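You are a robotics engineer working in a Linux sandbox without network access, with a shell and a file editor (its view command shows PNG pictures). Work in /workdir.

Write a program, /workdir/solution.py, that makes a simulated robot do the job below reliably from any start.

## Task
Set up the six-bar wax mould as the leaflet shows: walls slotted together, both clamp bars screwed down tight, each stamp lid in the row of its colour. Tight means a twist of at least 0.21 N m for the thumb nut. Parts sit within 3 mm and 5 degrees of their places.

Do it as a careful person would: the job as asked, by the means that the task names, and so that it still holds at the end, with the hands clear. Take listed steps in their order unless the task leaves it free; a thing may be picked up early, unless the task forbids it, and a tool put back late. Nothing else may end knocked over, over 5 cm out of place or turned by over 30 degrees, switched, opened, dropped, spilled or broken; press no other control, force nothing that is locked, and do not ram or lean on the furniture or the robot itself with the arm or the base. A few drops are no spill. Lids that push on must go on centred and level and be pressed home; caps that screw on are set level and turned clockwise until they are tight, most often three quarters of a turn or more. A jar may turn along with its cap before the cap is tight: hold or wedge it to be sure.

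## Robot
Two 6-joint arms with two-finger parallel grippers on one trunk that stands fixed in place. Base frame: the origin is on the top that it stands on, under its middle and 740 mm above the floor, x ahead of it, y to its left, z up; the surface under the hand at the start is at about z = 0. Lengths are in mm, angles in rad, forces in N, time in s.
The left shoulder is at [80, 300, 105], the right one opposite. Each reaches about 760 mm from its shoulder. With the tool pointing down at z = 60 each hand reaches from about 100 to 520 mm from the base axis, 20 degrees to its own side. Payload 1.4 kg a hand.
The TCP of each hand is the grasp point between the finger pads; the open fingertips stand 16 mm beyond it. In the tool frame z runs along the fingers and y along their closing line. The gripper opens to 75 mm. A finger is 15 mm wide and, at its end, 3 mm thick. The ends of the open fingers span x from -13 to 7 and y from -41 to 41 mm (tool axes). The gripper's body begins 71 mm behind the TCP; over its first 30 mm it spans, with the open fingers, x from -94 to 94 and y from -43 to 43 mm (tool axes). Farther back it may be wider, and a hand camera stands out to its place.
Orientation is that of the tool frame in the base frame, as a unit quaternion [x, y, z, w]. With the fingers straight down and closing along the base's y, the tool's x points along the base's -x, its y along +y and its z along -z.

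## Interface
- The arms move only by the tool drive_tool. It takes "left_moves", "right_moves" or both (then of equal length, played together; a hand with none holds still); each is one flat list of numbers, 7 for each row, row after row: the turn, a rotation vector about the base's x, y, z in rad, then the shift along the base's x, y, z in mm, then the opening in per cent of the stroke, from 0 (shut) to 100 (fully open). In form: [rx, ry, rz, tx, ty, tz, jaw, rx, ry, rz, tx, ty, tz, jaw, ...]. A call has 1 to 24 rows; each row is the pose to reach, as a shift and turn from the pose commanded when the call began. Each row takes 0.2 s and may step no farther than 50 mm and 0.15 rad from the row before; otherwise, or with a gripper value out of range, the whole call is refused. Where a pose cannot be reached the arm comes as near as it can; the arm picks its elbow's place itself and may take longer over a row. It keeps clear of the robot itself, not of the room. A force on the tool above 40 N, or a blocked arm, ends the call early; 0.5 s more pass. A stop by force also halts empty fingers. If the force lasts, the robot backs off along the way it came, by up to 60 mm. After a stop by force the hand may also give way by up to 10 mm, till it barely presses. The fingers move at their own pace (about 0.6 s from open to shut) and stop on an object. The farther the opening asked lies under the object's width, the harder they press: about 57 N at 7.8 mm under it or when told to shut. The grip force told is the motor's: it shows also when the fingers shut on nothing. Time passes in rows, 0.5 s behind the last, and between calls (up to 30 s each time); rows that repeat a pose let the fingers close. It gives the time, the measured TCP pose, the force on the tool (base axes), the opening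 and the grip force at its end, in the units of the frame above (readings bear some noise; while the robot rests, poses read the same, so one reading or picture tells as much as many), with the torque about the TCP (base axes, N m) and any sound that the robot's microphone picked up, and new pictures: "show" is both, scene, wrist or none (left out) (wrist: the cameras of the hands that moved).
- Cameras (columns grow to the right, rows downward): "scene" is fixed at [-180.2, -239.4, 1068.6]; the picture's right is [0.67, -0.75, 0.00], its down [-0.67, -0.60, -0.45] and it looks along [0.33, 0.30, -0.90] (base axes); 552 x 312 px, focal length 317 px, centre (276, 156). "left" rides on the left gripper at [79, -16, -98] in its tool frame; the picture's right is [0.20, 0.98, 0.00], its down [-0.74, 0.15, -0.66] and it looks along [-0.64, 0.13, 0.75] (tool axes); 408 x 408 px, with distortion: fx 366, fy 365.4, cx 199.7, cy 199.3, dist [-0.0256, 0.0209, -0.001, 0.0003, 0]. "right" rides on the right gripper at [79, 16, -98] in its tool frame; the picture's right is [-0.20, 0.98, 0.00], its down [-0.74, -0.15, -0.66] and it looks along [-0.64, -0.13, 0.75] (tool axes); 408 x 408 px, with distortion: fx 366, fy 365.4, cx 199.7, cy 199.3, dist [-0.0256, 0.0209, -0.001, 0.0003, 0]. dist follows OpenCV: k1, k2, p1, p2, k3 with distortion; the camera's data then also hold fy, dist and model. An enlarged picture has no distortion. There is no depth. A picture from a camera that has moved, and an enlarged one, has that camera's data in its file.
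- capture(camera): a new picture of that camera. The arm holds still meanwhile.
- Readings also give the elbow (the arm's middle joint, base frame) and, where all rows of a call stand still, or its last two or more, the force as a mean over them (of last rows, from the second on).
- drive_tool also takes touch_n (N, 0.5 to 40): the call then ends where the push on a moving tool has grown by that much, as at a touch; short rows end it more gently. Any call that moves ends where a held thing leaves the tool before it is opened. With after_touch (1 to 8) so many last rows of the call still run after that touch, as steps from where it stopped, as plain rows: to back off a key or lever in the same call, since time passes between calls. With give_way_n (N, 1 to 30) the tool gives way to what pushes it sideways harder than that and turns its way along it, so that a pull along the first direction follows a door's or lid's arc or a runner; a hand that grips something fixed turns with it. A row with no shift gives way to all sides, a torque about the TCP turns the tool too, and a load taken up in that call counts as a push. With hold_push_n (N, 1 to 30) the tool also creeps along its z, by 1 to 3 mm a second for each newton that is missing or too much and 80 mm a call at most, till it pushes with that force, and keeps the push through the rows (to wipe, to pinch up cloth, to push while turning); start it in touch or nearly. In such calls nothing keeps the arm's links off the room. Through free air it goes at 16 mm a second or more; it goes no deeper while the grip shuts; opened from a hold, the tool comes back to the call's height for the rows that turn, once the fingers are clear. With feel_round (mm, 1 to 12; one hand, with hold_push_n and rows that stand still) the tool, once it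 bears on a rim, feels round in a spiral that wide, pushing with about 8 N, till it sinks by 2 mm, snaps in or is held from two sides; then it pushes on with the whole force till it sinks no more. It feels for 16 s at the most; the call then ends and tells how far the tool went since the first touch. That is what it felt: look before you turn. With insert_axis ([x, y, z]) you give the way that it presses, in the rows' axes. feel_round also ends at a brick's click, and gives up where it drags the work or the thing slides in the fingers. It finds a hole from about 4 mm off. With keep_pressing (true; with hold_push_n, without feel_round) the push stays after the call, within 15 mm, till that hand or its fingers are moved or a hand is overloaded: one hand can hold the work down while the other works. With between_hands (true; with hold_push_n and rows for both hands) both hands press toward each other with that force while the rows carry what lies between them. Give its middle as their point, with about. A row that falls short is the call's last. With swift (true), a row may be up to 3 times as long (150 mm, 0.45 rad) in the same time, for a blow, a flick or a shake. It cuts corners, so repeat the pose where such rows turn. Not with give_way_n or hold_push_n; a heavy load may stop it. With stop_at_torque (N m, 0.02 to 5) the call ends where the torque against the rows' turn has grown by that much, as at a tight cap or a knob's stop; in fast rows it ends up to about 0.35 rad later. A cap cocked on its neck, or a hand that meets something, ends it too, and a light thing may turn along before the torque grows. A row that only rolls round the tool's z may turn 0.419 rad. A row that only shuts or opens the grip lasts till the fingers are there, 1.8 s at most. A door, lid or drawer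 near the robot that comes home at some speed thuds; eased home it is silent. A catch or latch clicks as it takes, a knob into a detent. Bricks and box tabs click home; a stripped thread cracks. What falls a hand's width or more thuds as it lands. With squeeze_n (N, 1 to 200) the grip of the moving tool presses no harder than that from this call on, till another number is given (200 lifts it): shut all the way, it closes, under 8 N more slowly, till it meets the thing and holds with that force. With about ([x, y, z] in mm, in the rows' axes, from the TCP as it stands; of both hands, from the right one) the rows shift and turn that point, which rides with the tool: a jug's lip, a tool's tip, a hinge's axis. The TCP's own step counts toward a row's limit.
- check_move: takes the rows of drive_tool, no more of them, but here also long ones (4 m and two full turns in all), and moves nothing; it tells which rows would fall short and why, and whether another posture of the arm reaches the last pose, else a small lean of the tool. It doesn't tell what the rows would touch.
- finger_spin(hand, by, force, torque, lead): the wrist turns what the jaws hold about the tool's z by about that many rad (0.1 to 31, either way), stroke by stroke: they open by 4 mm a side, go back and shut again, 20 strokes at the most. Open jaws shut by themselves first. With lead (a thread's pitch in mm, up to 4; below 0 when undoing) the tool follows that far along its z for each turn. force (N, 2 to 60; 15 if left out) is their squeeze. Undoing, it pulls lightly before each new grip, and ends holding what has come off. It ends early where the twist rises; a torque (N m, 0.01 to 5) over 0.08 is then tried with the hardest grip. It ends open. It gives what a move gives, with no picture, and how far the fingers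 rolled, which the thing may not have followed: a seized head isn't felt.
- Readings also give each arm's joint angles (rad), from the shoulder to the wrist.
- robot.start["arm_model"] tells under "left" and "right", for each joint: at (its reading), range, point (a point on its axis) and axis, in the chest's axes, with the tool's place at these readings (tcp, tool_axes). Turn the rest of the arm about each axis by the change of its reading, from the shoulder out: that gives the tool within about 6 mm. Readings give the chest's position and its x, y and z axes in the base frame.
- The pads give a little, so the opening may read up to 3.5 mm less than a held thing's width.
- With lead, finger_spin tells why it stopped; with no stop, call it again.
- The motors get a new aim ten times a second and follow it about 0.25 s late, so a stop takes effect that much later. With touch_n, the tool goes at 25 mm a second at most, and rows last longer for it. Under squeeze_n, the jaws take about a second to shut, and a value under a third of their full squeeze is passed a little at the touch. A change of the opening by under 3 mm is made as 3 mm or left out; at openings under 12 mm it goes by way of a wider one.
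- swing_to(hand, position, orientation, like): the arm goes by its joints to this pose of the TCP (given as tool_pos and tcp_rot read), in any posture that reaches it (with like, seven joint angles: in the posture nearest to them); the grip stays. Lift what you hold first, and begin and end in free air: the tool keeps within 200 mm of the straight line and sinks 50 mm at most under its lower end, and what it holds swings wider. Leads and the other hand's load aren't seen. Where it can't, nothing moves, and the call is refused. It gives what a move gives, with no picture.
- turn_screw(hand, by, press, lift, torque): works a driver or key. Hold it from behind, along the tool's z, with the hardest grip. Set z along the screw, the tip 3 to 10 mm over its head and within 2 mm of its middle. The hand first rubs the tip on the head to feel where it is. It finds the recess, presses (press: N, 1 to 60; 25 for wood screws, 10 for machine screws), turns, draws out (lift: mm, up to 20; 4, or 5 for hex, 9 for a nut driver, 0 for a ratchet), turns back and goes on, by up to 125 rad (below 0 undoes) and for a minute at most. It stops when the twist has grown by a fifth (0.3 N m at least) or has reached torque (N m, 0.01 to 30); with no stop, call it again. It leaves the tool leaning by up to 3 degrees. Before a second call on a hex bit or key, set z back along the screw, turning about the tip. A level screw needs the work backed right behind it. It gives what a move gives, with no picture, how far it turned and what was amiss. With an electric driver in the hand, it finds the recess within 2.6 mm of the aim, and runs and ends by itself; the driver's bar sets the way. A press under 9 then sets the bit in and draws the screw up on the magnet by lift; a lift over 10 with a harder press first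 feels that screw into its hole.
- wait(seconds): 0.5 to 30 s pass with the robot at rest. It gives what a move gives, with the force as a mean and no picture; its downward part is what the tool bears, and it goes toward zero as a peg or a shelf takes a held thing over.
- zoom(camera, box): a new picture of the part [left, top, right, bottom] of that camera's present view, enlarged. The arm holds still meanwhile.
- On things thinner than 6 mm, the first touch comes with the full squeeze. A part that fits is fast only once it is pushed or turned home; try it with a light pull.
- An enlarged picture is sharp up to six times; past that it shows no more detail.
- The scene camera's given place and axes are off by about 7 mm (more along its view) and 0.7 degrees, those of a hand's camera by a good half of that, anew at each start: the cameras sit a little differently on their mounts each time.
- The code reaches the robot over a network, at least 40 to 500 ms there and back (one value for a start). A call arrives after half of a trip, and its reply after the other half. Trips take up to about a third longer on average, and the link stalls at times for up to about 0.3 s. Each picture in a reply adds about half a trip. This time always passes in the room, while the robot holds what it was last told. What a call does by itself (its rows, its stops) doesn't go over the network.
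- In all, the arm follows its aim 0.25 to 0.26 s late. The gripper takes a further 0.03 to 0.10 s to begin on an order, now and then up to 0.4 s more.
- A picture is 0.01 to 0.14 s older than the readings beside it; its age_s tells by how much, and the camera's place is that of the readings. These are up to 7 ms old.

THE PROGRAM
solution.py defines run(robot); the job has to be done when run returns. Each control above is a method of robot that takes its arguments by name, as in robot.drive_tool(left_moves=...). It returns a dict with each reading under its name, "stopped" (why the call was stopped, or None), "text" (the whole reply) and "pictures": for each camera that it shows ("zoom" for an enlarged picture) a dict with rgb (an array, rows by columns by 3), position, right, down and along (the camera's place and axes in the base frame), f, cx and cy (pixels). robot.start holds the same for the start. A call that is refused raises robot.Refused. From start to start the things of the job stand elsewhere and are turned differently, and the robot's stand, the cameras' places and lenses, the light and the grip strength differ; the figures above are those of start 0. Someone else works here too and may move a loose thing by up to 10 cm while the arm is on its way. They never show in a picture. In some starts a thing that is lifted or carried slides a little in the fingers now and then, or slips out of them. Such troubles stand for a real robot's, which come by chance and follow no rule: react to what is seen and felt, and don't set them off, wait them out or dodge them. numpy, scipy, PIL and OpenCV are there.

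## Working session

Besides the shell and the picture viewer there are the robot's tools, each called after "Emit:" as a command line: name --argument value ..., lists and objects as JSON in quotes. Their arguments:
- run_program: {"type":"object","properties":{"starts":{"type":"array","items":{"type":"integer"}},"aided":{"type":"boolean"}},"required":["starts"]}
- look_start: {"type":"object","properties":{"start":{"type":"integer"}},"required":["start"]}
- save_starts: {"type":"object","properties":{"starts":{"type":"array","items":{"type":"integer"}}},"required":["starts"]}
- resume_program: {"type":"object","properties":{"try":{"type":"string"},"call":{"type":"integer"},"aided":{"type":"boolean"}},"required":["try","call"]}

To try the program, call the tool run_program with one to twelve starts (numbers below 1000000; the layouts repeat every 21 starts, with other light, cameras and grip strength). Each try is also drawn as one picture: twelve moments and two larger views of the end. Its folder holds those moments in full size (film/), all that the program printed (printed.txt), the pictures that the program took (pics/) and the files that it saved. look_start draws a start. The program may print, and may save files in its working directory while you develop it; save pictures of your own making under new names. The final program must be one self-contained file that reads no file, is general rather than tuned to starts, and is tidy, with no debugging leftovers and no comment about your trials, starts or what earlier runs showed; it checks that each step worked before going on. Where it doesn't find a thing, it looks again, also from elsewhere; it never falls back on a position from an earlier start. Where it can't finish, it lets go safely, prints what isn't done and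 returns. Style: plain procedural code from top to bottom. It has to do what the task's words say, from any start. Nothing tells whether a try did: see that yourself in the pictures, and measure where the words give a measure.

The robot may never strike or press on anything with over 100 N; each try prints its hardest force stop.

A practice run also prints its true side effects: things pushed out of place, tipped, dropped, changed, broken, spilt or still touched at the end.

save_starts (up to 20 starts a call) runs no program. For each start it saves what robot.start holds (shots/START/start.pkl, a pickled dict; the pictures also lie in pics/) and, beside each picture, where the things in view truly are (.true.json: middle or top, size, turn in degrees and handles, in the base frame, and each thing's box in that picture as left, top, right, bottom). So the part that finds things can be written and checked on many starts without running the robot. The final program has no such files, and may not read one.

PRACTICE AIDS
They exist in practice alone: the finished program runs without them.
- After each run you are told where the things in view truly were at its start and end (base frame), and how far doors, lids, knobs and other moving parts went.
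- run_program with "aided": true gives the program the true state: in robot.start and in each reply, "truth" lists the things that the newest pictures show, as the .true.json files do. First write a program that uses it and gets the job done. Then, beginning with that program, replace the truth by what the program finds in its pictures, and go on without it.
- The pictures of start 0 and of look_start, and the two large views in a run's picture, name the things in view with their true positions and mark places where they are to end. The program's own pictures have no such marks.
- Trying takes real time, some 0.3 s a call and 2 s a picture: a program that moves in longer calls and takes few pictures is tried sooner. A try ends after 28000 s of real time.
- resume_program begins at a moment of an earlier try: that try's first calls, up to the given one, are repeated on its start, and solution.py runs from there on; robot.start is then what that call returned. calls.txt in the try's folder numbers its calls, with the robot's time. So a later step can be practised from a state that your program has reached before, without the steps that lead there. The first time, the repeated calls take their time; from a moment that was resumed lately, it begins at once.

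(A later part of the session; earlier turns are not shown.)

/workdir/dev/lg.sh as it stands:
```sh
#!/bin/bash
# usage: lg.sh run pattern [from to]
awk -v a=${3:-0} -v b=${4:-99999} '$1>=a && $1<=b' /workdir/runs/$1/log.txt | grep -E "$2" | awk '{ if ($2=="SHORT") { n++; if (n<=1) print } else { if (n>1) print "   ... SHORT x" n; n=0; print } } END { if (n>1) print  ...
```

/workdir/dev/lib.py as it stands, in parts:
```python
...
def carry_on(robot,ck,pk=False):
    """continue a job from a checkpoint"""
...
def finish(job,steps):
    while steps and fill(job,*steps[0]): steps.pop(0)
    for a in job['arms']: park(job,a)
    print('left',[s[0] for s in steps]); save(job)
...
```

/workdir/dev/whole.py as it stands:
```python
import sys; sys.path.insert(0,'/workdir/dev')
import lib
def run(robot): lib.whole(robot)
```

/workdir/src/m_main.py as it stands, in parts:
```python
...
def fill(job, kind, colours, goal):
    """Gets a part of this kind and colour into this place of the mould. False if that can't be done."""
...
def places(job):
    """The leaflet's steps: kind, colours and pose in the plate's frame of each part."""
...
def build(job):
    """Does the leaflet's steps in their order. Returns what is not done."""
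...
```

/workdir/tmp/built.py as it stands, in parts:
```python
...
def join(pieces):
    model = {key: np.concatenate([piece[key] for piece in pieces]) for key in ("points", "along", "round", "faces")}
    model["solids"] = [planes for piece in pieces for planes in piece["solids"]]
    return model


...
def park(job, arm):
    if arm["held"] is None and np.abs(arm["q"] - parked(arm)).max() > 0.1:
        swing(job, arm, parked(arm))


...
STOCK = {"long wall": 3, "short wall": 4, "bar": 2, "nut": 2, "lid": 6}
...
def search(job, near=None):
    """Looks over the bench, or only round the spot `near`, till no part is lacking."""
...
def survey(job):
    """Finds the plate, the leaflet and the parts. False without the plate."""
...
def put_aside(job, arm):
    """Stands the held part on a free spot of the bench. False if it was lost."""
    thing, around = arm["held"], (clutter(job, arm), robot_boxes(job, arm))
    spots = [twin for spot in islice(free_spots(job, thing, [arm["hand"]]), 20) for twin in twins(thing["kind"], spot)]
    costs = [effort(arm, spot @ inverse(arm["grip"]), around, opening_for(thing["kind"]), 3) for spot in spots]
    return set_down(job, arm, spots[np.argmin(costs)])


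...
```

```bash
cd /workdir; cat src/j_plan.py src/k_pick.py
```

```text
# ---------------------------------------------------------------- choosing how to move a part

TIP_HEIGHTS = {"long wall": 12.0, "short wall": 12.0, "bar": 4.5, "nut": 5.5, "lid": 13.5,
               "flat long wall": 2.0, "flat short wall": 2.0, "upturned nut": 2.0, "rolled nut": 5.0}
GRIP_SPOTS = {"long wall": (0, 12, 25, 65, 80, 100), "short wall": (0, 22, 31.5, 40, 76), "bar": (0, 7, 14, 45, 80),
              "flat long wall": (20, 70, 90), "flat short wall": (31.5,), "rolled nut": (0,)}
PAD = np.array([-1.5, 0.0, 9.0])
BANKS = {"long wall": (15, 25, 33, 40, 46), "short wall": (15, 25, 33, 40, 46), "nut": (5, 10)}
GAPE, RELAY_COST = 12.0, 4.0


@cache
def grasps(kind):
    """Poses of the tool in the part's frame, each with a cost for leaning and for lying off the middle."""
    spots = sorted({sign * spot for spot in GRIP_SPOTS.get(kind, (0,)) for sign in (1, -1)})
    options = []
    for spot, heading, tilt in product(spots, range(0, SYMMETRY[kind], 15 if kind == "lid" else 180), range(-40, 46, 5)):
        tool = attitude(heading * DEG, tilt * DEG) @ pose(-PAD)
        lowest = carry(tool, finger_points(0, FINGER_Z) * [1, 0, 1])[:, 2].min()
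        options.append((pose((spot, 0, TIP_HEIGHTS[kind] - lowest)) @ tool, (tilt / 25) ** 2 + (spot / 50) ** 2))
    return options


def opening_for(kind, bank=0.0):
    return WIDTHS[kind] + GAPE + 15 * abs(np.sin(bank))


def tipped(kind, T, bank):
    """Where a part that stands at T gets to when pads that lean across it by `bank` close on it."""
    height = 3 + (opening_for(kind, bank) / 2 + 3) * abs(np.sin(bank))
    return T @ pose((0, 0, height), (bank, 0, 0)) @ pose((0, 0, -TIP_HEIGHTS[kind]))


def crowding(arm, q, robot, opening):
    """By how much the arm is nearer to the robot itself than is surely allowed."""
    return max(((40, 15, 15) - gaps_at(arm, q, robot, opening)).max(), 0)


def effort(arm, tool, around, opening, least, bold=False):
    """A cost for working with the tool at this pose; infinite where it can't be done.

    `around` holds the boxes of the things and those of the robot; a bold pose is left for the robot to judge.
    """
    q, spare = solve(arm, tool)
    spare = min(spare - least, solve(arm, raised(tool, 32))[1]) if spare > least else 0
    room = gaps_at(arm, q, around[0], opening)[:2].min() if spare > 0 else 0
    if room < 1.5:
        return np.inf
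    crowded = crowding(arm, q, around[1], opening)
    if crowded > 13 and (gaps_at(arm, q, around[1], opening) < ((1.5, -25, -25) if bold else 1.5)).any():
        return np.inf
    failures = sum(np.linalg.norm(gap(tool, other) * [1, 1, 1, 80, 80, 80]) < 22 for other in arm["failed"])
    return 20 / (spare + 10) + 6 / (min(room, 6) + 1) - 6 / 7 + crowded / 8 + 5 * failures


def efforts(job, thing, poses, opening, least, wanted=True, bold=False):
    """The effort for each arm, each grasp and each of the thing's poses."""
    options = grasps(thing["kind"])
    table = np.full((len(HANDS), len(options), len(poses)), np.inf)
    for arm, rows, asked in zip(job["arms"], table, np.broadcast_to(wanted, table.shape[:2])):
        around = clutter(job, arm, thing), robot_boxes(job, arm)
        for index in np.flatnonzero(asked):
            rows[index] = [effort(arm, T @ options[index][0], around, opening, least, bold) for T in poses]
    return {"poses": poses, "table": table, "least": table.min(2)}


def strike_refused(job, kind, takes, worst):
    """Asks the robot about the grasps that crowd it, best first, till it has allowed a few; strikes out the others."""
    for arm, table in zip(job["arms"], takes["table"]):
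        costs, allowed, robot = table + [[cost] for _, cost in grasps(kind)], 0, robot_boxes(job, arm)
        for index, twin in np.argwhere(np.isfinite(costs))[np.argsort(costs[np.isfinite(costs)])]:
            tool = takes["poses"][twin] @ grasps(kind)[index][0]
            crowded = crowding(arm, solve(arm, tool)[0], robot, opening_for(kind)) > 0
            hopeful = allowed < 16 and costs[index, twin] < worst
            if crowded and hopeful:
                park(job, other_arm(job, arm))
                set_jaw(job, arm, opening_for(kind))
            if crowded and (not hopeful or "no clear posture" in verdict(job, arm, raised(tool, -1))):
                table[index, twin] = np.inf
            else:
                allowed += 1
    takes["least"] = takes["table"].min(2)


def taking(job, thing, worst):
    """The efforts of taking the thing; where that is hard, the hand may lean across a nut or a wall on the bench."""
    kind = thing["kind"]
    poses = twins(kind, thing["T"])
    if kind in WALLS and any(other["kind"] in FALLEN for other in job["things"]):
        poses += [raised(T, 6) for T in poses]
    takes = efforts(job, thing, poses, opening_for(kind) - 2, 3, bold=True)
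    strike_refused(job, kind, takes, worst)
    for bank in np.array(BANKS.get(kind, ())) * DEG:
        if thing["level"] == 0 and (takes["least"].min() > 1.3 + bank / (15 * DEG) or np.isfinite(takes["table"]).sum() < 6):
            leans = [tipped(kind, T, side * bank) for T in poses for side in (1, -1)]
            leaning = efforts(job, thing, leans, opening_for(kind, bank) - 2, 3, bold=True)
            leaning["table"] += bank / (15 * DEG) + RELAY_COST * (kind == "nut")
            strike_refused(job, kind, leaning, worst)
            takes = {"poses": takes["poses"] + leans, "table": np.dstack([takes["table"], leaning["table"]]),
                     "least": np.minimum(takes["least"], leaning["least"])}
    return takes


def putting(job, thing, goal):
    """The efforts of putting the thing into the mould; a nut needs room to be turned clockwise."""
    kind = thing["kind"]
    poses = twins(kind, job["plate"] @ goal)
    puts = efforts(job, thing, [raised(T, 5 * (kind == "bar")) for T in poses], WIDTHS[kind] + (10 if kind == "nut" else 4), 12)
    if kind == "nut":
        runs = np.cumprod([np.isfinite(np.roll(puts["table"], step, axis=2)) for step in range(1, 9)], axis=0).sum(0)
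        puts["table"] += np.where(runs >= 3, 12 / np.maximum(runs, 1) - 1.5, np.inf)
    return dict(puts, poses=poses, least=puts["table"].min(2))


def righting(job, thing):
    """The efforts of setting a fallen nut down a quarter turn nearer to upright; a flat wall is handed over instead."""
    kind = thing["kind"]
    if part_of(kind) in WALLS:
        table = np.zeros((len(HANDS), len(grasps(kind)), 1))
        return {"poses": [thing["T"]], "table": table, "least": table[..., 0]}
    rolls = [pose(turn=(0, angle * DEG, 0)) for angle in ((-80,) if kind == "rolled nut" else (-80, 80))]
    rolls = [raised(roll, -carry(roll, part_points(kind))[:, 2].min()) for roll in rolls]
    spots = [spot for hand in HANDS for spot in islice(free_spots(job, dict(thing, kind="nut"), [hand]), 2)]
    poses = [T @ roll for spot in spots for T in twins("nut", spot)[::2] for roll in rolls]
    steep = [abs(grasp[2, 0]) > 0.5 for grasp, _ in grasps(kind)]
    return efforts(job, thing, poses, opening_for(kind) - 2, 8, steep)


def best_move(job, thing, takes, puts):
    """The cheapest way to take the thing and put it down with one grasp."""
    totals = takes["least"] + puts["least"] + [cost for _, cost in grasps(thing["kind"])]
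    hand, index = np.unravel_index(np.argmin(totals), totals.shape)
    start, end = (side["poses"][np.argmin(side["table"][hand, index])] for side in (takes, puts))
    twin = min(twins(thing["kind"], thing["T"]), key=lambda T: np.linalg.norm(gap(T, start)[3:]))
    return {"cost": totals.min(), "thing": thing, "arm": job["arms"][hand], "start": twin, "end": end, "relay": False,
            "grasp": inverse(twin) @ start @ grasps(thing["kind"])[index][0]}


def free_spots(job, thing, hands):
    """Poses on the bench with room round the thing, the handiest for these hands first."""
    kind = thing["kind"]
    others = [other for other in job["things"] + job["fixtures"] if other is not thing]
    boxes, points = TRUNK + boxes_of(others), part_points(kind) * [1, 1, 0]
    corner = np.maximum(job["plate"][:2, 3] - (350, 560), (20, -np.inf))
    cells = corners_of(np.arange(0, 500, 20), np.arange(-600, 601, 20), (0,))
    strain = sum((np.linalg.norm(cells - foot(hand) * [1, 1, 0], axis=1) - 310) ** 2 for hand in hands)
    found = []
    for cell, yaw in product(cells[np.argsort(strain)], range(0, SYMMETRY[kind], 30)):
        T = flat(*cell, yaw * DEG)
        fresh = all(np.linalg.norm(gap(T, other) * [1, 1, 1, 200, 200, 200]) > 50 for other in found)
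        if fresh and (carry(T, points)[:, :2] > corner).all() and distances(carry(T, points), boxes).min() > 22:
            found.append(T)
            yield T


def best_relay(job, thing, takes, puts):
    """The move to a free spot from which the thing is best put in, with the cost of both moves."""
    options = []
    hands = [HANDS[np.argmin(side["least"].min(1))] for side in (takes, puts)]
    for spot in islice(free_spots(job, thing, hands), 14):
        wanted = np.isfinite(takes["least"]) | np.isfinite(puts["least"])
        there = efforts(job, thing, twins(thing["kind"], spot), opening_for(thing["kind"]) - 2, 8, wanted)
        move = best_move(job, thing, takes, there)
        options.append(dict(move, cost=move["cost"] + best_move(job, thing, there, puts)["cost"] + RELAY_COST, relay=True))
    return options


def next_move(job, things, goal):
    """The best move that brings one of these things into its place, or nearer to it. None if there is none."""
    puts = righting(job, things[0]) if things[0]["kind"] in FALLEN else putting(job, things[0], goal)
    takes, moves = [], []
    for thing in sorted(things, key=lambda thing: -distances(thing["T"][None, :3, 3], TRUNK)[0]):
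        takes.append(taking(job, thing, min([move["cost"] for move in moves], default=np.inf)))
        moves.append(best_move(job, thing, takes[-1], puts))
    easiest = np.argmin([take["least"].min() for take in takes])
    if min(move["cost"] for move in moves) > takes[easiest]["least"].min() + RELAY_COST + 1.5:
        moves += best_relay(job, moves[easiest]["thing"], takes[easiest], puts)
    best = min(moves, key=lambda move: move["cost"])
    return best if np.isfinite(best["cost"]) else None


# ---------------------------------------------------------------- taking and letting go

def neighbours(job, thing, T):
    """The models of what may hide a part of this thing at T."""
    loose = [other for other in job["things"] if other is not thing and not other["set"]]
    near = [(MODELS[other["kind"]], other["T"]) for other in loose if np.linalg.norm(other["T"][:3, 3] - T[:3, 3]) < 300]
    return near + [(job["mould"], job["plate"])]


def sight_thing(job, view, thing, shift, turn):
    """Fits a thing near its known place. False if it isn't there."""
    kind, others = thing["kind"], neighbours(job, thing, thing["T"])
    if thing["level"] is None:
        doubts = doubt(thing["T"], thing["T"], [shift] * 3, [1.5, 1.5, turn * (kind != "nut")])
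        found = fit([view], MODELS[kind], thing["T"], doubts, others)
    else:
        found = fit_part([view], kind, levelled(thing["T"], thing["level"]), shift, turn, others)
    if found["met"] < 0.55 or found["count"] < 14:
        return False
    thing["T"] = found["T"]
    return True


def sight_held(job, view):
    """Fits the held part between the pads. False if it isn't seen there."""
    arm = view["arm"]
    kind = arm["held"]["kind"]
    guess = view["tool"] @ centred(arm["grip"], kind)
    for slip in (1, 4):
        doubts = doubt(guess, view["tool"] @ pose(PAD), [slip, 0.4, slip], [0.3, 0.7 * slip, 0.3])
        doubts = np.hstack([doubts, doubt(guess, guess, [0] * 3, [0, 0, 1.5 * slip * (kind == "lid")])])
        found = fit([view], MODELS[kind], guess, doubts, [(job["mould"], job["plate"])])
        if found["met"] > 0.8:
            arm["grip"] = inverse(view["tool"]) @ found["T"]
            return True
    return False


def held_at(arm):
    return tool_of(arm) @ arm["grip"]


def above(arm, tool, most, way=UP):
    """The highest pose over this one that the arm reaches, up to `most`."""
    heights = [height for height in np.arange(most, 30, -10) if solve(arm, raised(tool, height, way))[1] > 3]
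    return raised(tool, max(heights, default=30), way)


def stand_off(job, arm, tool, way):
    """A free pose well clear of this one from which the camera shows what lies between the fingers here."""
    boxes, best = obstacles(job, arm), (-np.inf, above(arm, tool, 90, way))
    for height, back in product((90, 70, 50, 30), (0, 30, 60)):
        T = raised(tool, height, way) @ pose((0, 0, -back))
        q, spare = solve(arm, T)
        sight = carry(inverse(T @ arm["mount"]) @ tool, PAD)
        if spare > 3 and np.abs(sight[:2]).max() < 0.43 * sight[2]:
            halfway = solve(arm, nudge(T, gap(T, raised(tool, 28, way)) / 2))[0]
            room = min(room_at(arm, q, boxes, arm["jaw"]), room_at(arm, halfway, boxes, arm["jaw"]) + 10)
            merit = min(room, 30) + min(gap(tool, T)[:3] @ way, 90) / 4 - back / 10
            best = max(best, (merit, T), key=lambda option: option[0])
    return best[1]


def centred(grip, kind):
    """The pose of a part in the tool's frame once the pads have closed on it."""
    if kind in GRIP_SPOTS:
        turn = Rotation.align_vectors([(0, np.sign(grip[1, 1]), 0)], [grip[:3, 1]])[0].as_rotvec()
        grip = pose(PAD, turn) @ pose(-PAD) @ grip
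    else:
        grip = pose(PAD, (np.arcsin(grip[1, 2]) * np.sign(grip[2, 2]), 0, 0)) @ pose(-PAD) @ grip
    return pose((0, -grip[1, 3], 0)) @ grip


def close_in(job, arm, thing, grasp):
    """Lowers the open fingers round the thing, by sight. False if it isn't there or isn't reached."""
    glide(job, arm, thing["T"] @ raised(grasp, 28))
    if not sight_thing(job, look(job, arm), thing, 1.5, 0.8):
        return False
    settle(job, arm, thing["T"] @ raised(grasp, 26), within(1.5, 3, 1, 1.5))
    glide(job, arm, thing["T"] @ grasp, 8)
    if not sight_thing(job, look(job, arm), thing, 1.2, 0.6):
        return False
    settle(job, arm, thing["T"] @ grasp, within(1.2, 1.2, 0.8, 1))
    return np.linalg.norm(gap(tool_of(arm), thing["T"] @ grasp)[:3]) < 4


def take(job, arm, thing, grasp):
    """Goes to the thing and grips it. False if it isn't reached, None if it isn't as it was thought to be."""
    kind, way = thing["kind"], thing["T"][:3, 2]
    opening, outcome = opening_for(kind, np.arcsin(grasp[2, 1])), False
    set_jaw(job, arm, opening)
    if not travel(job, arm, solve(arm, stand_off(job, arm, thing["T"] @ grasp, way))[0]):
        return False
    if not sight_thing(job, look(job, arm), thing, 5, 3):
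        return None
    if "fall short" in verdict(job, arm, thing["T"] @ grasp):
        note_("BARRED")
        return False
    if close_in(job, arm, thing, grasp):
        set_jaw(job, arm, 0)
        note_("gripped", arm["opening"])
        if holds(arm, kind):
            arm["held"], arm["grip"] = thing, centred(inverse(tool_of(arm)) @ thing["T"], kind)
            return True
        outcome = False if thing["level"] is None else None
    back_off(job, arm, opening, way)
    return outcome


def pick(job, arm, thing, grasp):
    """Takes the thing and lifts it. False if it isn't reached, None if it is lost."""
    outcome = take(job, arm, thing, grasp)
    if outcome:
        glide(job, arm, above(arm, tool_of(arm), 90))
        if dropped(arm):
            back_off(job, arm, opening_for(thing["kind"]))
            return None
    return outcome


def back_off(job, arm, opening, way=UP):
    """Opens the fingers a little and rises clear."""
    if arm["held"] is not None:
        arm["held"]["T"] = held_at(arm)
    arm["held"], arm["aim"] = None, arm["q"]
    set_jaw(job, arm, opening)
    glide(job, arm, above(arm, tool_of(arm), 70, way), 12)


def bring(job, arm, T):
    """Carries the held part to over the pose T. False if there is no way, or if the part was lost on it."""
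    return not dropped(arm) and travel(job, arm, solve(arm, above(arm, T @ inverse(arm["grip"]), 70))[0])


def set_down(job, arm, spot):
    """Stands the held part on the bench and lets go. False if it was lost on the way."""
    thing, there = arm["held"], bring(job, arm, spot)
    if there:
        sight_held(job, look(job, arm))
        glide(job, arm, raised(spot, 8) @ inverse(arm["grip"]), 12)
        settle(job, arm, raised(spot, 8) @ inverse(arm["grip"]), within(3, 2, 0.8, 3))
        bear(job, arm, between([(held_at(arm), 0 * UP), (spot, 0 * UP), (raised(spot, -3), -2 * UP)], (6, 5)))
        relax(job, arm)
        there, thing["level"] = not dropped(arm), 0.0
    back_off(job, arm, opening_for(thing["kind"]))
    return there


def put_aside(job, arm):
    """Stands the held part on a free spot of the bench. False if it was lost."""
    thing, around = arm["held"], (clutter(job, arm), robot_boxes(job, arm))
    spots = [twin for spot in islice(free_spots(job, thing, [arm["hand"]]), 20) for twin in twins(thing["kind"], spot)]
    costs = [effort(arm, spot @ inverse(arm["grip"]), around, opening_for(thing["kind"]), 3) for spot in spots]
    return set_down(job, arm, spots[np.argmin(costs)])


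def meetings(job, arm):
    """Ways to show the held flat wall to the other hand, best first: this arm's joint angles and that hand's grasp."""
    other, (kind, upright) = other_arm(job, arm), FALLEN[arm["held"]["kind"]]
    grip, boxes, options = arm["grip"] @ upright, clutter(job, arm) + TRUNK, []
    offers = [(twin @ grasp, cost) for twin in twins(kind, np.eye(4)) for grasp, cost in grasps(kind) if cost < 1.3]
    offers = [(grasp, cost) for grasp, cost in offers if abs(carry(grasp, PAD)[0] - carry(inverse(grip), PAD)[0]) > 55]
    for x, y, z, heading, tilt, roll in np.random.default_rng(0).uniform((230, -70, 150, -np.pi, -0.4, 0.6),
                                                                        (380, 70, 240, np.pi, 0.4, 1.0), (500, 6)):
        tool = pose((x, y, z)) @ attitude(heading, tilt) @ pose(turn=(-roll * np.sign(grip[1, 2]), 0, 0))
        q, spare = solve(arm, tool)
        if spare > 25 and room_at(arm, q, boxes, load=load_of(arm)) > 40:
            for grasp, cost in offers:
                (p, near), (_, far) = (solve(other, tool @ grip @ raised(grasp, height)) for height in (0, 90))
                if min(near, far) > 15:
                    options.append((cost + 60 / min(spare, near, far, 80), q, p, grasp))
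    for _, q, p, grasp in sorted(options, key=lambda option: option[0]):
        if min(room_at(other, p, boxes + arm_boxes(arm, q)[:3]), room_at(arm, q, arm_boxes(other, p)[:3])) > 40:
            yield q, grasp


def hand_over(job, arm):
    """Passes the held flat wall to the other hand, which takes it by its faces and stands it on the bench."""
    wall, other = arm["held"], other_arm(job, arm)
    lying, (kind, upright) = wall["kind"], FALLEN[wall["kind"]]
    for q, grasp in islice(meetings(job, arm), 0, 100, 25):
        if not dropped(arm) and travel(job, arm, q):
            sight_held(job, look(job, arm))
            wall.update(kind=kind, T=held_at(arm) @ upright, level=None)
            if take(job, other, wall, grasp):
                arm["held"] = None
                back_off(job, arm, opening_for(lying), held_at(arm)[:3, 2])
                park(job, arm)
                return put_aside(job, other)
            wall.update(kind=lying, T=held_at(arm))
    return put_aside(job, arm)
```

```bash
cd /workdir; cat src/l_place.py src/m_main.py
```

```text
# ---------------------------------------------------------------- putting parts into the mould

def line_up(job, arm, T, allowed):
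    """Brings the held part to the pose T of the mould's frame, by sight. Returns the mould's pose, or None."""
    for _ in range(4):
        view = look(job, arm)
        if dropped(arm):
            return None
        sight_held(job, view)
        mould = sight_mould(job, view, [(MODELS[arm["held"]["kind"]], view["tool"] @ arm["grip"])])
        mould = job["plate"] if mould is None else mould
        target = mould @ T @ inverse(arm["grip"])
        if np.linalg.norm(gap(tool_of(arm), target)[:3]) < 9:
            settle(job, arm, target, allowed)
            return mould
        glide(job, arm, raised(target, 3), 12)
    return None


def shaken(T, force, shift, turn, count):
    """Steps that circle about T and rock about its upright."""
    return [(nudge(T, np.array([shift * np.cos(angle), shift * np.sin(angle), 0, 0, 0, turn * DEG * np.sin(1.5 * angle)])), force)
            for angle in np.arange(count) * np.pi / 3] + [(T, force)] * 2


def sunk(arm, goal):
    """How far the highest corner of the held part is over its place in the goal; infinite if it was lost."""
    points = part_points(arm["held"]["kind"])
    return np.inf if dropped(arm) else (carry(held_at(arm), points) - carry(goal, points))[:, 2].max()


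def put_long_wall(job, arm, goal):
    """Dips one corner into the groove, pushes it to the groove's side and end, and lays the wall down."""
    end = 1 if inverse(arm["grip"])[0, 3] >= 0 else -1
    side = 1 if (job["plate"] @ goal)[:3, 1] @ ((job["plate"] @ goal)[:3, 3] - foot(arm["hand"])) < 0 else -1
    corner = np.array([151 * end, 4 * side, 0])

    def dipped(short, across, height, roll, pitch):
        turn = pose(turn=(0, end * pitch * DEG, 0)) @ pose(turn=(-side * roll * DEG, 0, 0))
        return goal @ pose(corner + [-end * short, side * across, height]) @ turn @ pose(-corner)

    mould = line_up(job, arm, dipped(9, -4, 10, 7, 3), within(1, 2, 0.6, 0.5))
    if mould is None:
        return False
    along, across = ((mould @ goal)[:3, :2] * [end, side]).T
    steps = [(held_at(arm), 0 * UP), (mould @ dipped(9, -4, 5, 7, 3), -0.6 * UP),
             (mould @ dipped(9, 2, 4, 7, 3), 0.8 * across - 0.8 * UP), (mould @ dipped(9, 1, 0, 3, 3), 0.3 * across - 0.8 * UP)]
    bear(job, arm, between(steps, (4, 8, 6)), corner)
    note_("corner", carry(inverse(mould @ goal) @ held_at(arm), corner) - corner)
    steps = [steps[-1], (mould @ dipped(5, 0, 0, 0, 3), -0.6 * UP), (mould @ dipped(-2, 0, 0, 0, 3), 2 * along - 0.6 * UP),
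             (mould @ dipped(-1, 0, 0, 0, -0.3), 2 * along - 0.6 * UP)]
    bear(job, arm, between(steps, (3, 7, 12)), corner)
    note_("laid", gap(mould @ goal, held_at(arm))[:3], sunk(arm, mould @ goal))
    bear(job, arm, shaken(mould @ goal, -6 * UP, 1.5, 0.4, 12))
    relax(job, arm)
    note_("pressed", gap(mould @ goal, held_at(arm))[:3], sunk(arm, mould @ goal))
    return sunk(arm, mould @ goal) < 3.5


def put_short_wall(job, arm, goal):
    """Lowers the wall into the notches; where its own notches miss, it tries a little farther along them."""
    mould = line_up(job, arm, raised(goal, 33), within(0.8, 2, 0.6, 0.5))
    if mould is None:
        return False
    for shift in (0, 2.5, -2.5, 5, -5):
        seat = mould @ goal @ flat(shift, 0)
        steps = [(held_at(arm), 0 * UP), (raised(seat, 19), 0 * UP), (raised(seat, 17), 0 * UP), (raised(seat, 8), -2 * UP),
                 (seat, -5 * UP)]
        bear(job, arm, between(steps, (6, 3, 5, 4)))
        note_("down", shift, gap(seat, held_at(arm))[:3], sunk(arm, seat))
        if not 6 < sunk(arm, seat) < np.inf:
            break
    bear(job, arm, shaken(seat, -6 * UP, 1.5, 0.6, 12))
    relax(job, arm)
    note_("pressed", gap(seat, held_at(arm))[:3], sunk(arm, seat))
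    return sunk(arm, seat) < 5


def dab(job, arm, top, spot):
    """Lowers the held part at this spot beside the pose `top` till it bears on something. Returns where it got to."""
    steps = ((3, 0), (3, 0), (3, 0), (2, 0), (1, 0), (0, 0), (-1.5, 0), (-3, 0), (-4, 1), (-5, 2), (-5, 2))
    bear(job, arm, [(pose(spot + height * UP) @ top, -force * UP) for height, force in steps])
    return gap(top, held_at(arm))[:3]


def feel_in(job, arm, goal, rim, play):
    """Feels the height of the rim, then dabs the held part at the likeliest spots till it sinks below that.

    `rim` is how far over its seat the part stands when it misses by more than `play`. Returns the seat, or None.
    """
    mould = line_up(job, arm, raised(goal, rim + 3), within(0.6, 1.5, 0.6, 0.4))
    if mould is None:
        return None
    top = raised(mould @ goal, rim)
    top = raised(top, max(dab(job, arm, top, 4.5 * top[:3, 0])[2], -2.5))
    note_("rim", top[2, 3] - (mould @ goal)[2, 3] - rim)
    spots = corners_of(np.arange(-5, 5.1, 0.4), np.arange(-5, 5.1, 0.4), (0,))
    close = np.linalg.norm(spots[:, None] - spots, axis=2) < 1.25 * play
    chance, bias = np.exp(-np.linalg.norm(spots, axis=1) / 0.9), np.zeros(3)
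    for _ in range(35):
        wanted = spots[np.argmax(close @ chance)]
        landed = dab(job, arm, top, wanted - bias)
        note_("dab", wanted[:2], landed)
        if dropped(arm):
            return None
        if landed[2] < -3.3:
            return pose(landed * [0.5, 0.5, 0]) @ raised(top, -rim)
        chance = chance * (1 - 0.85 * np.exp(-0.5 * ((spots - landed)[:, :2] ** 2).sum(1) / play ** 2))
        bias += 0.4 * (landed - wanted) * [1, 1, 0]
    return None


def put_bar(job, arm, goal):
    """Finds the stud, and sways the bar outward till it is past the raised middles of the short walls."""
    seat = feel_in(job, arm, goal, STUD_TOP - BAR_SEAT, 0.8)
    if seat is None:
        return False
    outward = job["plate"][:3, 0] * np.sign(goal[0, 3])
    bear(job, arm, between([(held_at(arm), 0 * UP), (raised(seat, 10), -UP), (raised(seat, 2), -3 * UP)], (6, 6)))
    note_("low", gap(seat, held_at(arm))[:3], sunk(arm, seat))
    for reach in (2.5, 4):
        sway = np.sin(np.outer(np.linspace(0, 2 * np.pi, 24), (3, 3, 0, 0, 0, 2))) * reach * [0.5, 1, 0, 0, 0, 0.6 * DEG]
        bear(job, arm, [(nudge(raised(seat, 2), twist), outward - 2.5 * UP) for twist in sway])
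        note_("swayed", gap(seat, held_at(arm))[:3], sunk(arm, seat))
    bear(job, arm, [(raised(seat, 2), 0.7 * outward - 2 * UP)] * 5)
    relax(job, arm)
    return sunk(arm, seat) < 15


PITCH, THREAD = 1.25, 7.5


def twist_of(arm):
    """The clockwise twist on the held nut in N m, from how far the wrist's roll trails its aim."""
    lag = (arm["q"] - arm["aim"])[5] - play_of(arm, arm["q"])[5]
    return STIFFNESS[5] * lag / 1000 / -tool_of(arm)[2, 2]


def take_again(job, arm, T):
    """Finds the nut on its stud near T and grips it anew. Returns where it is, or None."""
    nut = arm["held"]
    for _ in range(3):
        nut["T"], nut["level"] = T, None
        set_jaw(job, arm, opening_for("nut"))
        if close_in(job, arm, nut, inverse(arm["grip"])):
            set_jaw(job, arm, 0)
            note_("again", arm["opening"], gap(T, nut["T"])[:3])
            if not dropped(arm):
                return nut["T"]
    return None


def put_nut(job, arm, goal):
    """Sets the nut on the stud and turns it clockwise, stroke by stroke. True once the twist stays high."""
    seat = feel_in(job, arm, goal, STUD_TOP - NUT_SEAT, 0.8)
    if seat is None:
        return False
    bear(job, arm, shaken(raised(seat, THREAD), -2 * UP, 1, 0, 6))
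    note_("on", gap(seat, held_at(arm))[:3])
    around, back = (clutter(job, arm), robot_boxes(job, arm)), inverse(arm["grip"])
    free = [np.isfinite(effort(arm, seat @ flat(0, 0, 0, -angle * DEG) @ back, around, 37, 9)) for angle in range(5, 121, 5)]
    sweep = max(5 * np.cumprod(free).sum(), 30)
    angle, turned, twist, firm = 0, 0, 0, 0
    twists = []

    def nut_at(degrees):
        return seat @ flat(0, 0, max(THREAD - PITCH * turned / 360, 0), -degrees * DEG)

    while firm < 3 and turned < 3600:
        if angle >= sweep or dropped(arm):
            relax(job, arm)
            set_jaw(job, arm, 39)
            follow(job, arm, [solve(arm, nut_at(degrees) @ back)[0] for degrees in np.linspace(angle, 0, 8)[1:]], 40)
            set_jaw(job, arm, 0)
            angle = 0
            if dropped(arm):
                seen = take_again(job, arm, nut_at(0))
                if seen is None:
                    break
                seat = pose((seen - nut_at(0))[:3, 3]) @ seat
        step = min(8 if twist > 0.2 else 30 if turned > 1700 else 120, sweep - angle)
        angles = angle + np.linspace(0, step, 2 + int(step / 6))[1:]
        bear(job, arm, [(nut_at(degrees), -1.5 * UP * (turned < 360)) for degrees in angles])
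        angle, turned, twist = angle + step, turned + step, twist_of(arm)
        firm += int(twist > 0.42 and turned > 1500) + 3 * int(twist > 0.68)
        twists.append(twist)
    note_("sweep", sweep, "turned", turned, "twists", np.max(twists[:30]), np.array(twists[-14:]))
    relax(job, arm)
    if firm < 2 or turned < 1200:
        set_jaw(job, arm, opening_for("nut"))
    return firm >= 2 and turned >= 1200


def put_lid(job, arm, goal):
    seat = feel_in(job, arm, goal, WALL_TOP - LID_SEAT, 0.8)
    if seat is None:
        return False
    bear(job, arm, shaken(seat, -3 * UP, 1, 0.5, 6))
    relax(job, arm)
    note_("pressed", gap(seat, held_at(arm))[:3], sunk(arm, seat))
    return sunk(arm, seat) < 3


PUT = {"long wall": put_long_wall, "short wall": put_short_wall, "bar": put_bar, "nut": put_nut, "lid": put_lid}


# ---------------------------------------------------------------- the job

def seated(job, arm, thing, goal):
    """Looks from the side whether the part lies in its place. False if two views show it askew, None if they leave it open."""
    kind, model, misses = thing["kind"], MODELS[thing["kind"]], 0
    for distance in (240, 190, 300):
        place = job["plate"] @ goal
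        view = view_of(job, arm, carry(place, (0, 0, 10)), (distance, 270, 340), yaw_of(place) + 90 * DEG)
        mould = None if view is None else sight_mould(job, view, [(model, place)])
        if mould is not None:
            guess = raised(mould @ goal, 2)
            found = fit([view], model, guess, doubt(guess, guess, [1, 0.7, 1.8], [2, 0.8, 0.4]), [(job["mould"], mould)])
            miss = carry(inverse(mould) @ found["T"], part_points(kind)) - carry(goal, part_points(kind))
            note_("seen %.2f" % found["met"], found["count"], miss.mean(0), "top %.1f" % miss[:, 2].max())
            if found["met"] > 0.6 and miss[:, 2].max() < 3 and np.linalg.norm(miss.mean(0)[:2]) < 3:
                return True
            if found["met"] > 0.6:
                thing["T"] = levelled(job["plate"] @ inverse(mould) @ found["T"], goal[2, 3] + 5)
                misses += 1
            if misses == 2:
                return False
    return None


def put_in(job, arm, end):
    """Brings the held part to its place in the mould and checks it. None if the part was lost."""
    thing, goal = arm["held"], inverse(job["plate"]) @ end
    kind = thing["kind"]
    for _ in range(3):
        if not bring(job, arm, end):
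            break
        if PUT[kind](job, arm, goal):
            back_off(job, arm, WIDTHS[kind] + (12 if kind == "nut" else 8))
            thing["level"] = None
            return kind == "nut" or seated(job, arm, thing, goal) is not False
        glide(job, arm, above(arm, tool_of(arm), 60), 10)
    return False if put_aside(job, arm) else None


def choices(job, kind, colours):
    """Groups of parts that may fill a place: one that lies askew in it, else the upright ones, then each fallen one."""
    things = [thing for thing in job["things"] if (part_of(thing["kind"]), thing["colours"], thing["set"]) == (kind, colours, False)]
    askew, upright = ([thing for thing in things if thing["kind"] == kind and (thing["level"] is None) == flag] for flag in (True, False))
    return [askew] if askew else list(filter(None, [upright] + [[thing] for thing in things if thing["kind"] in FALLEN]))


def make_move(job, move):
    """True if the part is in its place, False if it stands elsewhere, None if it has to be looked for."""
    arm, thing = move["arm"], move["thing"]
    thing["T"] = move["start"]
    outcome = pick(job, arm, thing, move["grasp"])
    if not outcome:
        arm["failed"] += [move["start"] @ move["grasp"]] * (outcome is False)
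        return outcome
    if move["relay"]:
        return False if set_down(job, arm, move["end"]) else None
    if thing["kind"] in FALLEN:
        hand_over(job, arm) if part_of(thing["kind"]) in WALLS else set_down(job, arm, move["end"])
        return None
    if thing["kind"] == "nut" and abs(move["grasp"][2, 1]) > 0.01:
        return False if put_aside(job, arm) else None
    return put_in(job, arm, move["end"])


def fill(job, kind, colours, goal):
    """Gets a part of this kind and colour into this place of the mould. False if that can't be done."""
    for _ in range(20):
        if not choices(job, kind, colours):
            search(job)
        move = next(filter(None, (next_move(job, things, goal) for things in choices(job, kind, colours))), None)
        if move is None:
            return False
        note_move(job, move, goal)
        thing, outcome = move["thing"], make_move(job, move)
        note_outcome(job, move, outcome)
        if outcome is None and kind != "nut" and np.linalg.norm(gap(thing["T"], job["plate"] @ goal)[:2]) < 25:
            thing["level"] = None
            outcome = seated(job, move["arm"], thing, goal)
        if outcome:
            thing["T"], thing["set"] = job["plate"] @ goal, True
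            job["mould"] = join([job["mould"], placed(MODELS[kind], goal)])
            return True
        if outcome is None:
            job["things"] = [other for other in job["things"] if other is not thing]
            search(job, thing["T"][:3, 3] * [1, 1, 0])
    return False


def places(job):
    """The leaflet's steps: kind, colours and pose in the plate's frame of each part."""
    across = 90 * DEG
    walls = [("long wall", flat(x, 0, GROOVE_FLOOR, across)) for x in GROOVES[::-1]]
    walls += [("short wall", flat(0, y, PLATE_TOP)) for y in NOTCHES]
    clamps = [(kind, flat(x, 0, z, across)) for kind, z in (("bar", BAR_SEAT), ("nut", NUT_SEAT)) for x in STUDS[::-1]]
    lids = [("lid", colours, flat(x, y, LID_SEAT, across)) for x in (31.5, -31.5) for y, colours in zip(ROWS, job["rows"])]
    return [(kind, LOOKS[kind][0], goal) for kind, goal in walls + clamps] + lids


def build(job):
    """Does the leaflet's steps in their order. Returns what is not done."""
    if not survey(job):
        return ["all parts, since the plate was not found"]
    steps = places(job)
    while steps and fill(job, *steps[0]):
        steps.pop(0)
    return [kind for kind, _, _ in steps]


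def run(robot):
    job = {"robot": robot, "arms": [new_arm(robot, hand) for hand in HANDS], "mould": MODELS["plate"], "things": []}
    suppose(job, flat(300, 0))
    left = build(job)
    for arm in job["arms"]:
        park(job, arm)
    print("Not done: " + ", ".join(left) if left else "The mould is set up.")
```

```bash
cd /workdir; ls runs/046_start100 | head -40 | tr '\n' ' '; W=170 dev/lg.sh 046_start100 "MOVE|OUTCOME|found|sighting" | tail -12; cat > solution.py <<'E'
import sys; sys.path.insert(0,'/workdir/dev'); import lib, numpy as np
def run(robot):
    job,steps=lib.carry_on(robot,'046_start100/ck_378.pkl',True)
    job['robot'].limit=378+330
    print([(t['kind'],t['T'][:3,3].round()) for t in job['things'] if t['kind']=='short wall'])
    job['things']=[t for t in job['things'] if not (t['kind']=='short wall' and np.linalg.norm(t['T'][:2,3]-(385,360))<45)]
    lib.search(job,np.array([385.,360,0]))
    steps=[s for s in steps if s[0]=='short wall']
    lib.finish(job,steps)
E
```

```text
calls.txt ck_173.pkl ck_207.pkl ck_239.pkl ck_270.pkl ck_302.pkl ck_332.pkl ck_362.pkl ck_378.pkl ck_386.pkl ck_403.pkl ck_426.pkl ck_443.pkl film film.png fits fits.txt log.txt pics printed.txt solution.py views.pkl 362   MOVE short wall [375. 360.] -> [  0. 135.]  cost 0.7 left spot 20 tilt 5 bank 0 head 0 t 222
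378   OUTCOME False []
378   MOVE short wall [377. 360.] -> [  0. 135.]  cost 0.7 left spot -34 tilt 5 bank -0 head 360 t 230
386   OUTCOME False []
386   MOVE short wall [374. 363.] -> [  0. 135.]  cost 1.4 left spot 27 tilt 20 bank -0 head 1 t 233
389   OUTCOME None []
403   MOVE short wall [387. 361.] -> [  0. 135.]  cost 1.0 left spot -26 tilt 15 bank 0 head 1 t 247
426   OUTCOME False []
426   MOVE short wall [387. 359.] -> [  0. 135.]  cost 1.1 left spot 30 tilt -0 bank 0 head 1 t 258
443   OUTCOME False []
443   MOVE short wall [368. 357.] -> [  0. 135.]  cost 1.8 left spot 18 tilt 20 bank -0 head 360 t 266
446   OUTCOME None []
```

Emit:
resume_program --try "046_start100" --call 378 --aided true

```text
start 100: the program ran to its end; ended at 802 s after 86 calls; force stops 0; side effects: none; picture: runs/049_start100/film.png
truly, at the start (base frame, mm): long mould wall middle [376.0, 212.0, 21.0], turned 0.0 degrees; long mould wall middle [376.0, 248.0, 21.0], turned 0.0 degrees; long mould wall middle [376.0, 284.0, 21.0], turned 0.0 degrees; short mould wall middle [376.0, 320.0, 18.0], turned 0.0 degrees; short mould wall middle [376.0, 356.0, 18.0], turned 0.0 degrees; short mould wall middle [376.0, 392.0, 18.0], turned 0.0 degrees; short mould wall middle [303.0, 477.0, 14.0], turned 0.0 degrees; clamp bar middle [204.0, 20.0, 6.0], turned -105.0 degrees; clamp bar middle [130.0, -180.0, 6.0], turned 177.0 degrees; stamp lid middle [640.0, -332.0, 16.0], turned 50.0 degrees; stamp lid middle [181.0, -368.0, 16.0], turned -168.0 degrees; stamp lid middle [399.0, -349.0, 16.0], turned -87.0 degrees; stamp lid middle [267.0, -256.0, 16.0], turned -162.0 degrees; stamp lid middle [429.0, -229.0, 16.0], turned 61.0 degrees; stamp lid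 middle [410.0, -496.0, 16.0], turned 8.0 degrees; thumb nut middle [309.0, -345.0, 9.0], turned 154.0 degrees
truly, at the end (base frame, mm): long mould wall middle [464.0, 0.0, 27.0], turned -90.0 degrees; long mould wall middle [338.0, 0.0, 27.0], turned -90.0 degrees; long mould wall middle [401.0, 0.0, 27.0], turned -90.0 degrees; short mould wall middle [401.0, -45.0, 30.0], turned 0.0 degrees; short mould wall middle [401.0, 135.0, 30.0], turned 0.0 degrees; short mould wall middle [401.0, -135.0, 30.0], turned 0.0 degrees; short mould wall middle [401.0, 45.0, 30.0], turned 0.0 degrees; clamp bar middle [204.0, 20.0, 6.0], turned -105.0 degrees; clamp bar middle [130.0, -180.0, 6.0], turned 177.0 degrees; stamp lid middle [640.0, -332.0, 16.0], turned 50.0 degrees; stamp lid middle [181.0, -368.0, 16.0], turned -168.0 degrees; stamp lid middle [399.0, -349.0, 16.0], turned -87.0 degrees; stamp lid middle [267.0, -256.0, 16.0], turned -162.0 degrees; stamp lid middle [429.0, -229.0, 16.0], turned 61.0 degrees; stamp lid middle [410.0, -496.0, 16.0], turned 8.0 degrees; thumb nut middle [309.0, -345.0, 9.0], turned 154.0 degrees
[('short wall', array([400., -42.,  16.])), ('short wall', array([ 399., -132.,   16.])), ('short wall', array([400.,  48.,  16.])), ('short wall', array([377., 360.,   4.]))]
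428 short wall outcome None []
left []
```

```bash
cd /workdir; W=170 dev/lg.sh 049_start100 "." | head -40; cat runs/049_start100/fits.txt | head -30 | cut -c1-150
```

```text
383   sighting flat short wall [387. 354.  11.] yaw 1 met 0.60 suit 0.98 loose 0.3
383   sighting flat short wall [387. 354.  12.] yaw -179 met 0.95 suit 0.98 loose 0.2
383   found flat short wall [386.91 353.86  11.  ] -178.9
383   MOVE flat short wall [387. 354.] -> [  0. 135.]  cost 0.9 left spot 33 tilt -0 bank 0 head 1 t -0
398   gripped 26.8
416   gripped 7.5
428   OUTCOME None []
432   sighting flat short wall [ 222. -512.    5.] yaw 27 met 0.42 suit 0.34 loose 0.4
432   sighting flat short wall [ 227. -511.    9.] yaw -150 met 0.42 suit 0.32 loose 0.6
432   found short wall [ 218.14 -502.43    0.  ] 29.6
432   MOVE short wall [ 218. -502.] -> [  0. 135.]  cost 4.0 right spot -28 tilt 35 bank 0 head 30 t 50
445   gripped 7.3
454   down 0 [ 1.99 -0.2  -1.89] -1.8
456   pressed [1.7  0.64 0.42] 0.8
462   seen 0.94 150 [-0.6  -0.55  0.5 ] top 0.8
462   OUTCOME True [([401.0, 135.0, 30.0], 0.0, 0)]
383 short wall met 0.74 n 103 off 5.2 x 0.01 [  0.5  -20.79   1.39] [-0.12 -0.   -0.99]
383 short wall met 0.46 n 97 off 2.5 x 0.35 [ 4.8   5.85 -2.94] [-0.03  0.02 -3.66]
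383 flat short wall met 0.60 n 124 off 2.4 x 0.40 [ 1.08 -2.51  5.69] [ 0.01 -0.01 -0.89]
383 flat short wall met 0.95 n 130 off 2.7 x 0.86 [ 1.04 -2.39  6.41] [ 0.01  0.03 -0.93]
388 flat short wall met 0.95 n 181 off 0.6 x 0.89 [-1.38 -1.18  0.01] [ 0.1  -0.12 -0.31]
392 flat short wall met 0.99 n 243 off 1.1 x 0.99 [ 0.72 -0.27 -0.37] [ 0.29 -0.11 -0.05]
396 flat short wall met 0.94 n 262 off 1.3 x 0.92 [ 0.23  0.42 -0.29] [ 0.39 -0.13  0.28]
402 flat short wall met 0.96 n 170 off 1.2 x 0.95 [-0.55  0.49  0.56] [-0.23  0.05 -0.02]
406 short wall met 1.00 n 80 off 1.4 x 1.00 [-6.17  0.14 -0.27] [-0.96 -0.36 -0.51]
410 short wall met 0.84 n 159 off 2.6 x 0.65 [ 2.03  2.66 -0.34] [ 1.79 -0.14 -0.01]
414 short wall met 0.83 n 196 off 2.2 x 0.64 [ 2.11  1.55 -0.41] [ 0.32  0.02 -0.04]
423 short wall met 0.96 n 108 off 1.2 x 0.79 [0.74 0.62 0.37] [ 0.16  0.04 -0.06]
432 short wall met 0.92 n 103 off 1.0 x 0.84 [ 3.25  0.36 -0.78] [-0.12  0.02 -0.9 ]
432 flat short wall met 0.42 n 159 off 3.6 x 0.20 [  2.57 -13.69  -0.45] [-0.03 -0.06 -3.  ]
432 flat short wall met 0.42 n 161 off 3.9 x 0.14 [  6.98 -12.51   3.32] [-0.15 -0.15 -0.31]
436 short wall met 0.94 n 90 off 1.7 x 0.66 [-2.14  1.82  1.96] [-0.46 -0.18  0.  ]
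440 short wall met 0.95 n 117 off 2.7 x 0.94 [2.12 1.24 0.08] [-0.34  0.66  0.09]
444 short wall met 0.95 n 156 off 1.7 x 0.98 [0.55 0.41 0.96] [-0.28  0.35  0.34]
450 short wall met 0.96 n 143 off 4.4 x 0.95 [ 1.48  0.45 -2.1 ] [0.23 2.08 0.51]
450 mould met 0.93 n 429 off 2.7 x 0.93 [-2.19  1.95  1.53] [ 0.68 -0.32  0.23]
462 mould met 0.92 n 475 off 1.9 x 0.92 [ 1.33 -2.58 -0.42] [-0.16  0.01 -0.3 ]
462 short wall met 0.94 n 150 off 1.4 x 0.92 [-0.63 -0.32 -1.49] [ 1.01  0.14 -0.24]
```

View /workdir/runs/049_start100/film.png

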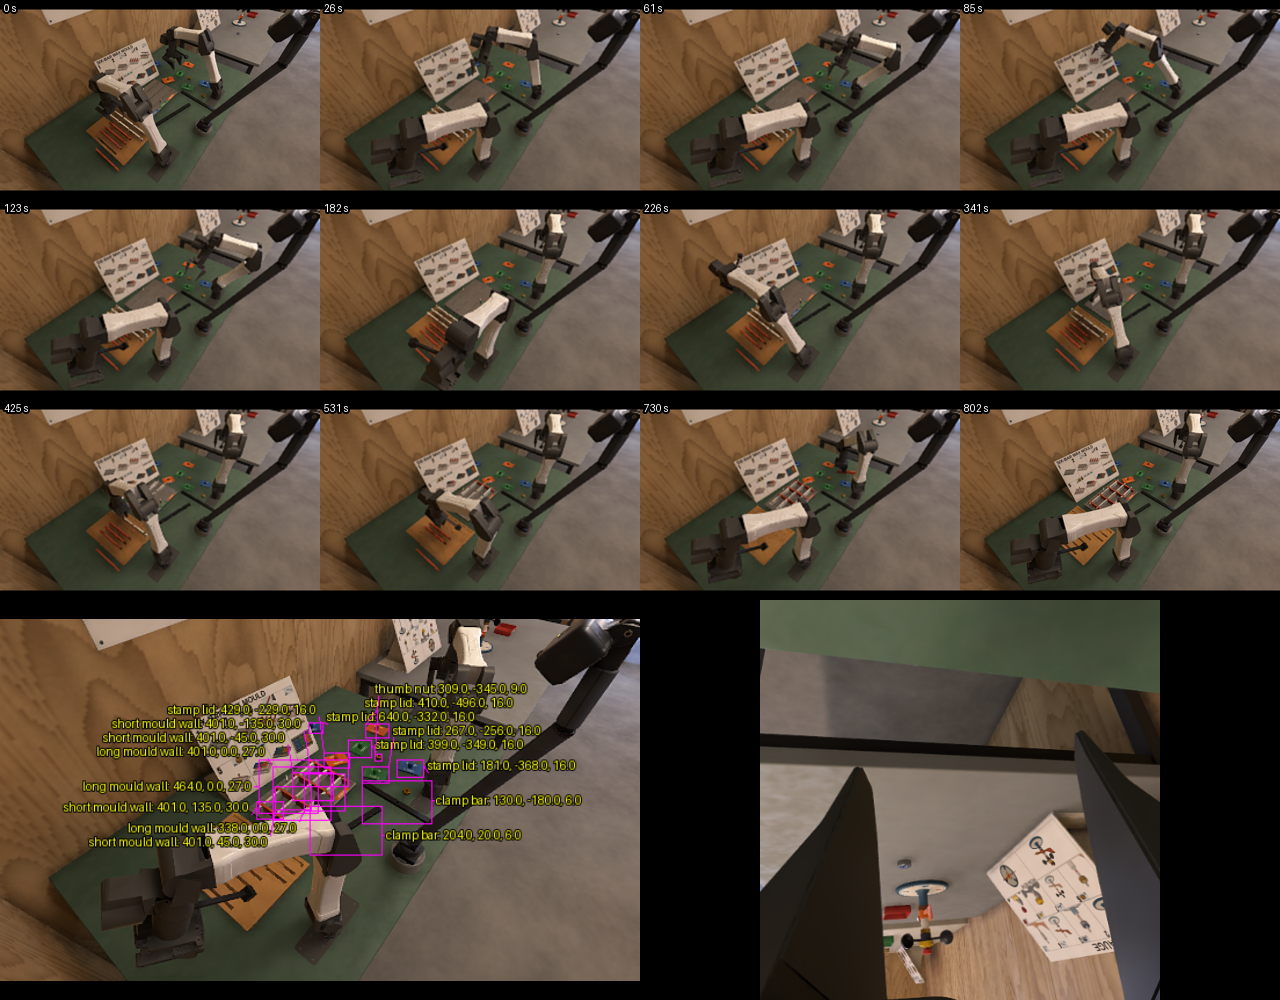

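```bash
cd /workdir; python3 - <<'E'
import sys; sys.path.insert(0,'dev'); from ed import sub
sub('m_main.py','''    """Does the leaflet's steps in their order. Returns what is not done."""
    if not survey(job):
        return ["all parts, since the plate was not found"]
    steps = places(job)
    while steps and fill(job, *steps[0]):
        steps.pop(0)
    return [kind for kind, _, _ in steps]
''','''    """Does the leaflet's steps in their order, as far as it can."""
    for step in places(job) if survey(job) else ():
        if not fill(job, *step):
            break
''')
sub('m_main.py','''    left = build(job)
    for arm in job["arms"]:
        park(job, arm)
    print("Not done: " + ", ".join(left) if left else "The mould is set up.")''','''    try:
        build(job)
    except robot.Refused as refusal:
        print("The robot refused a call:", refusal)
    for arm in job["arms"]:
        if arm["held"] is not None:
            put_aside(job, arm)
        park(job, arm)
    done = [thing["kind"] for thing in job["things"] if thing["set"]]
    left = [f"{count - done.count(kind)} x {kind}" for kind, count in STOCK.items() if done.count(kind) < count]
    print("Not in place: " + ", ".join(left) if left else "The mould is set up.")''')
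E
cp dev/whole.py solution.py; python3 dev/build.py tmp/built.py
```

```text
unused: [] twice: []
1981 lines; longest 138
```

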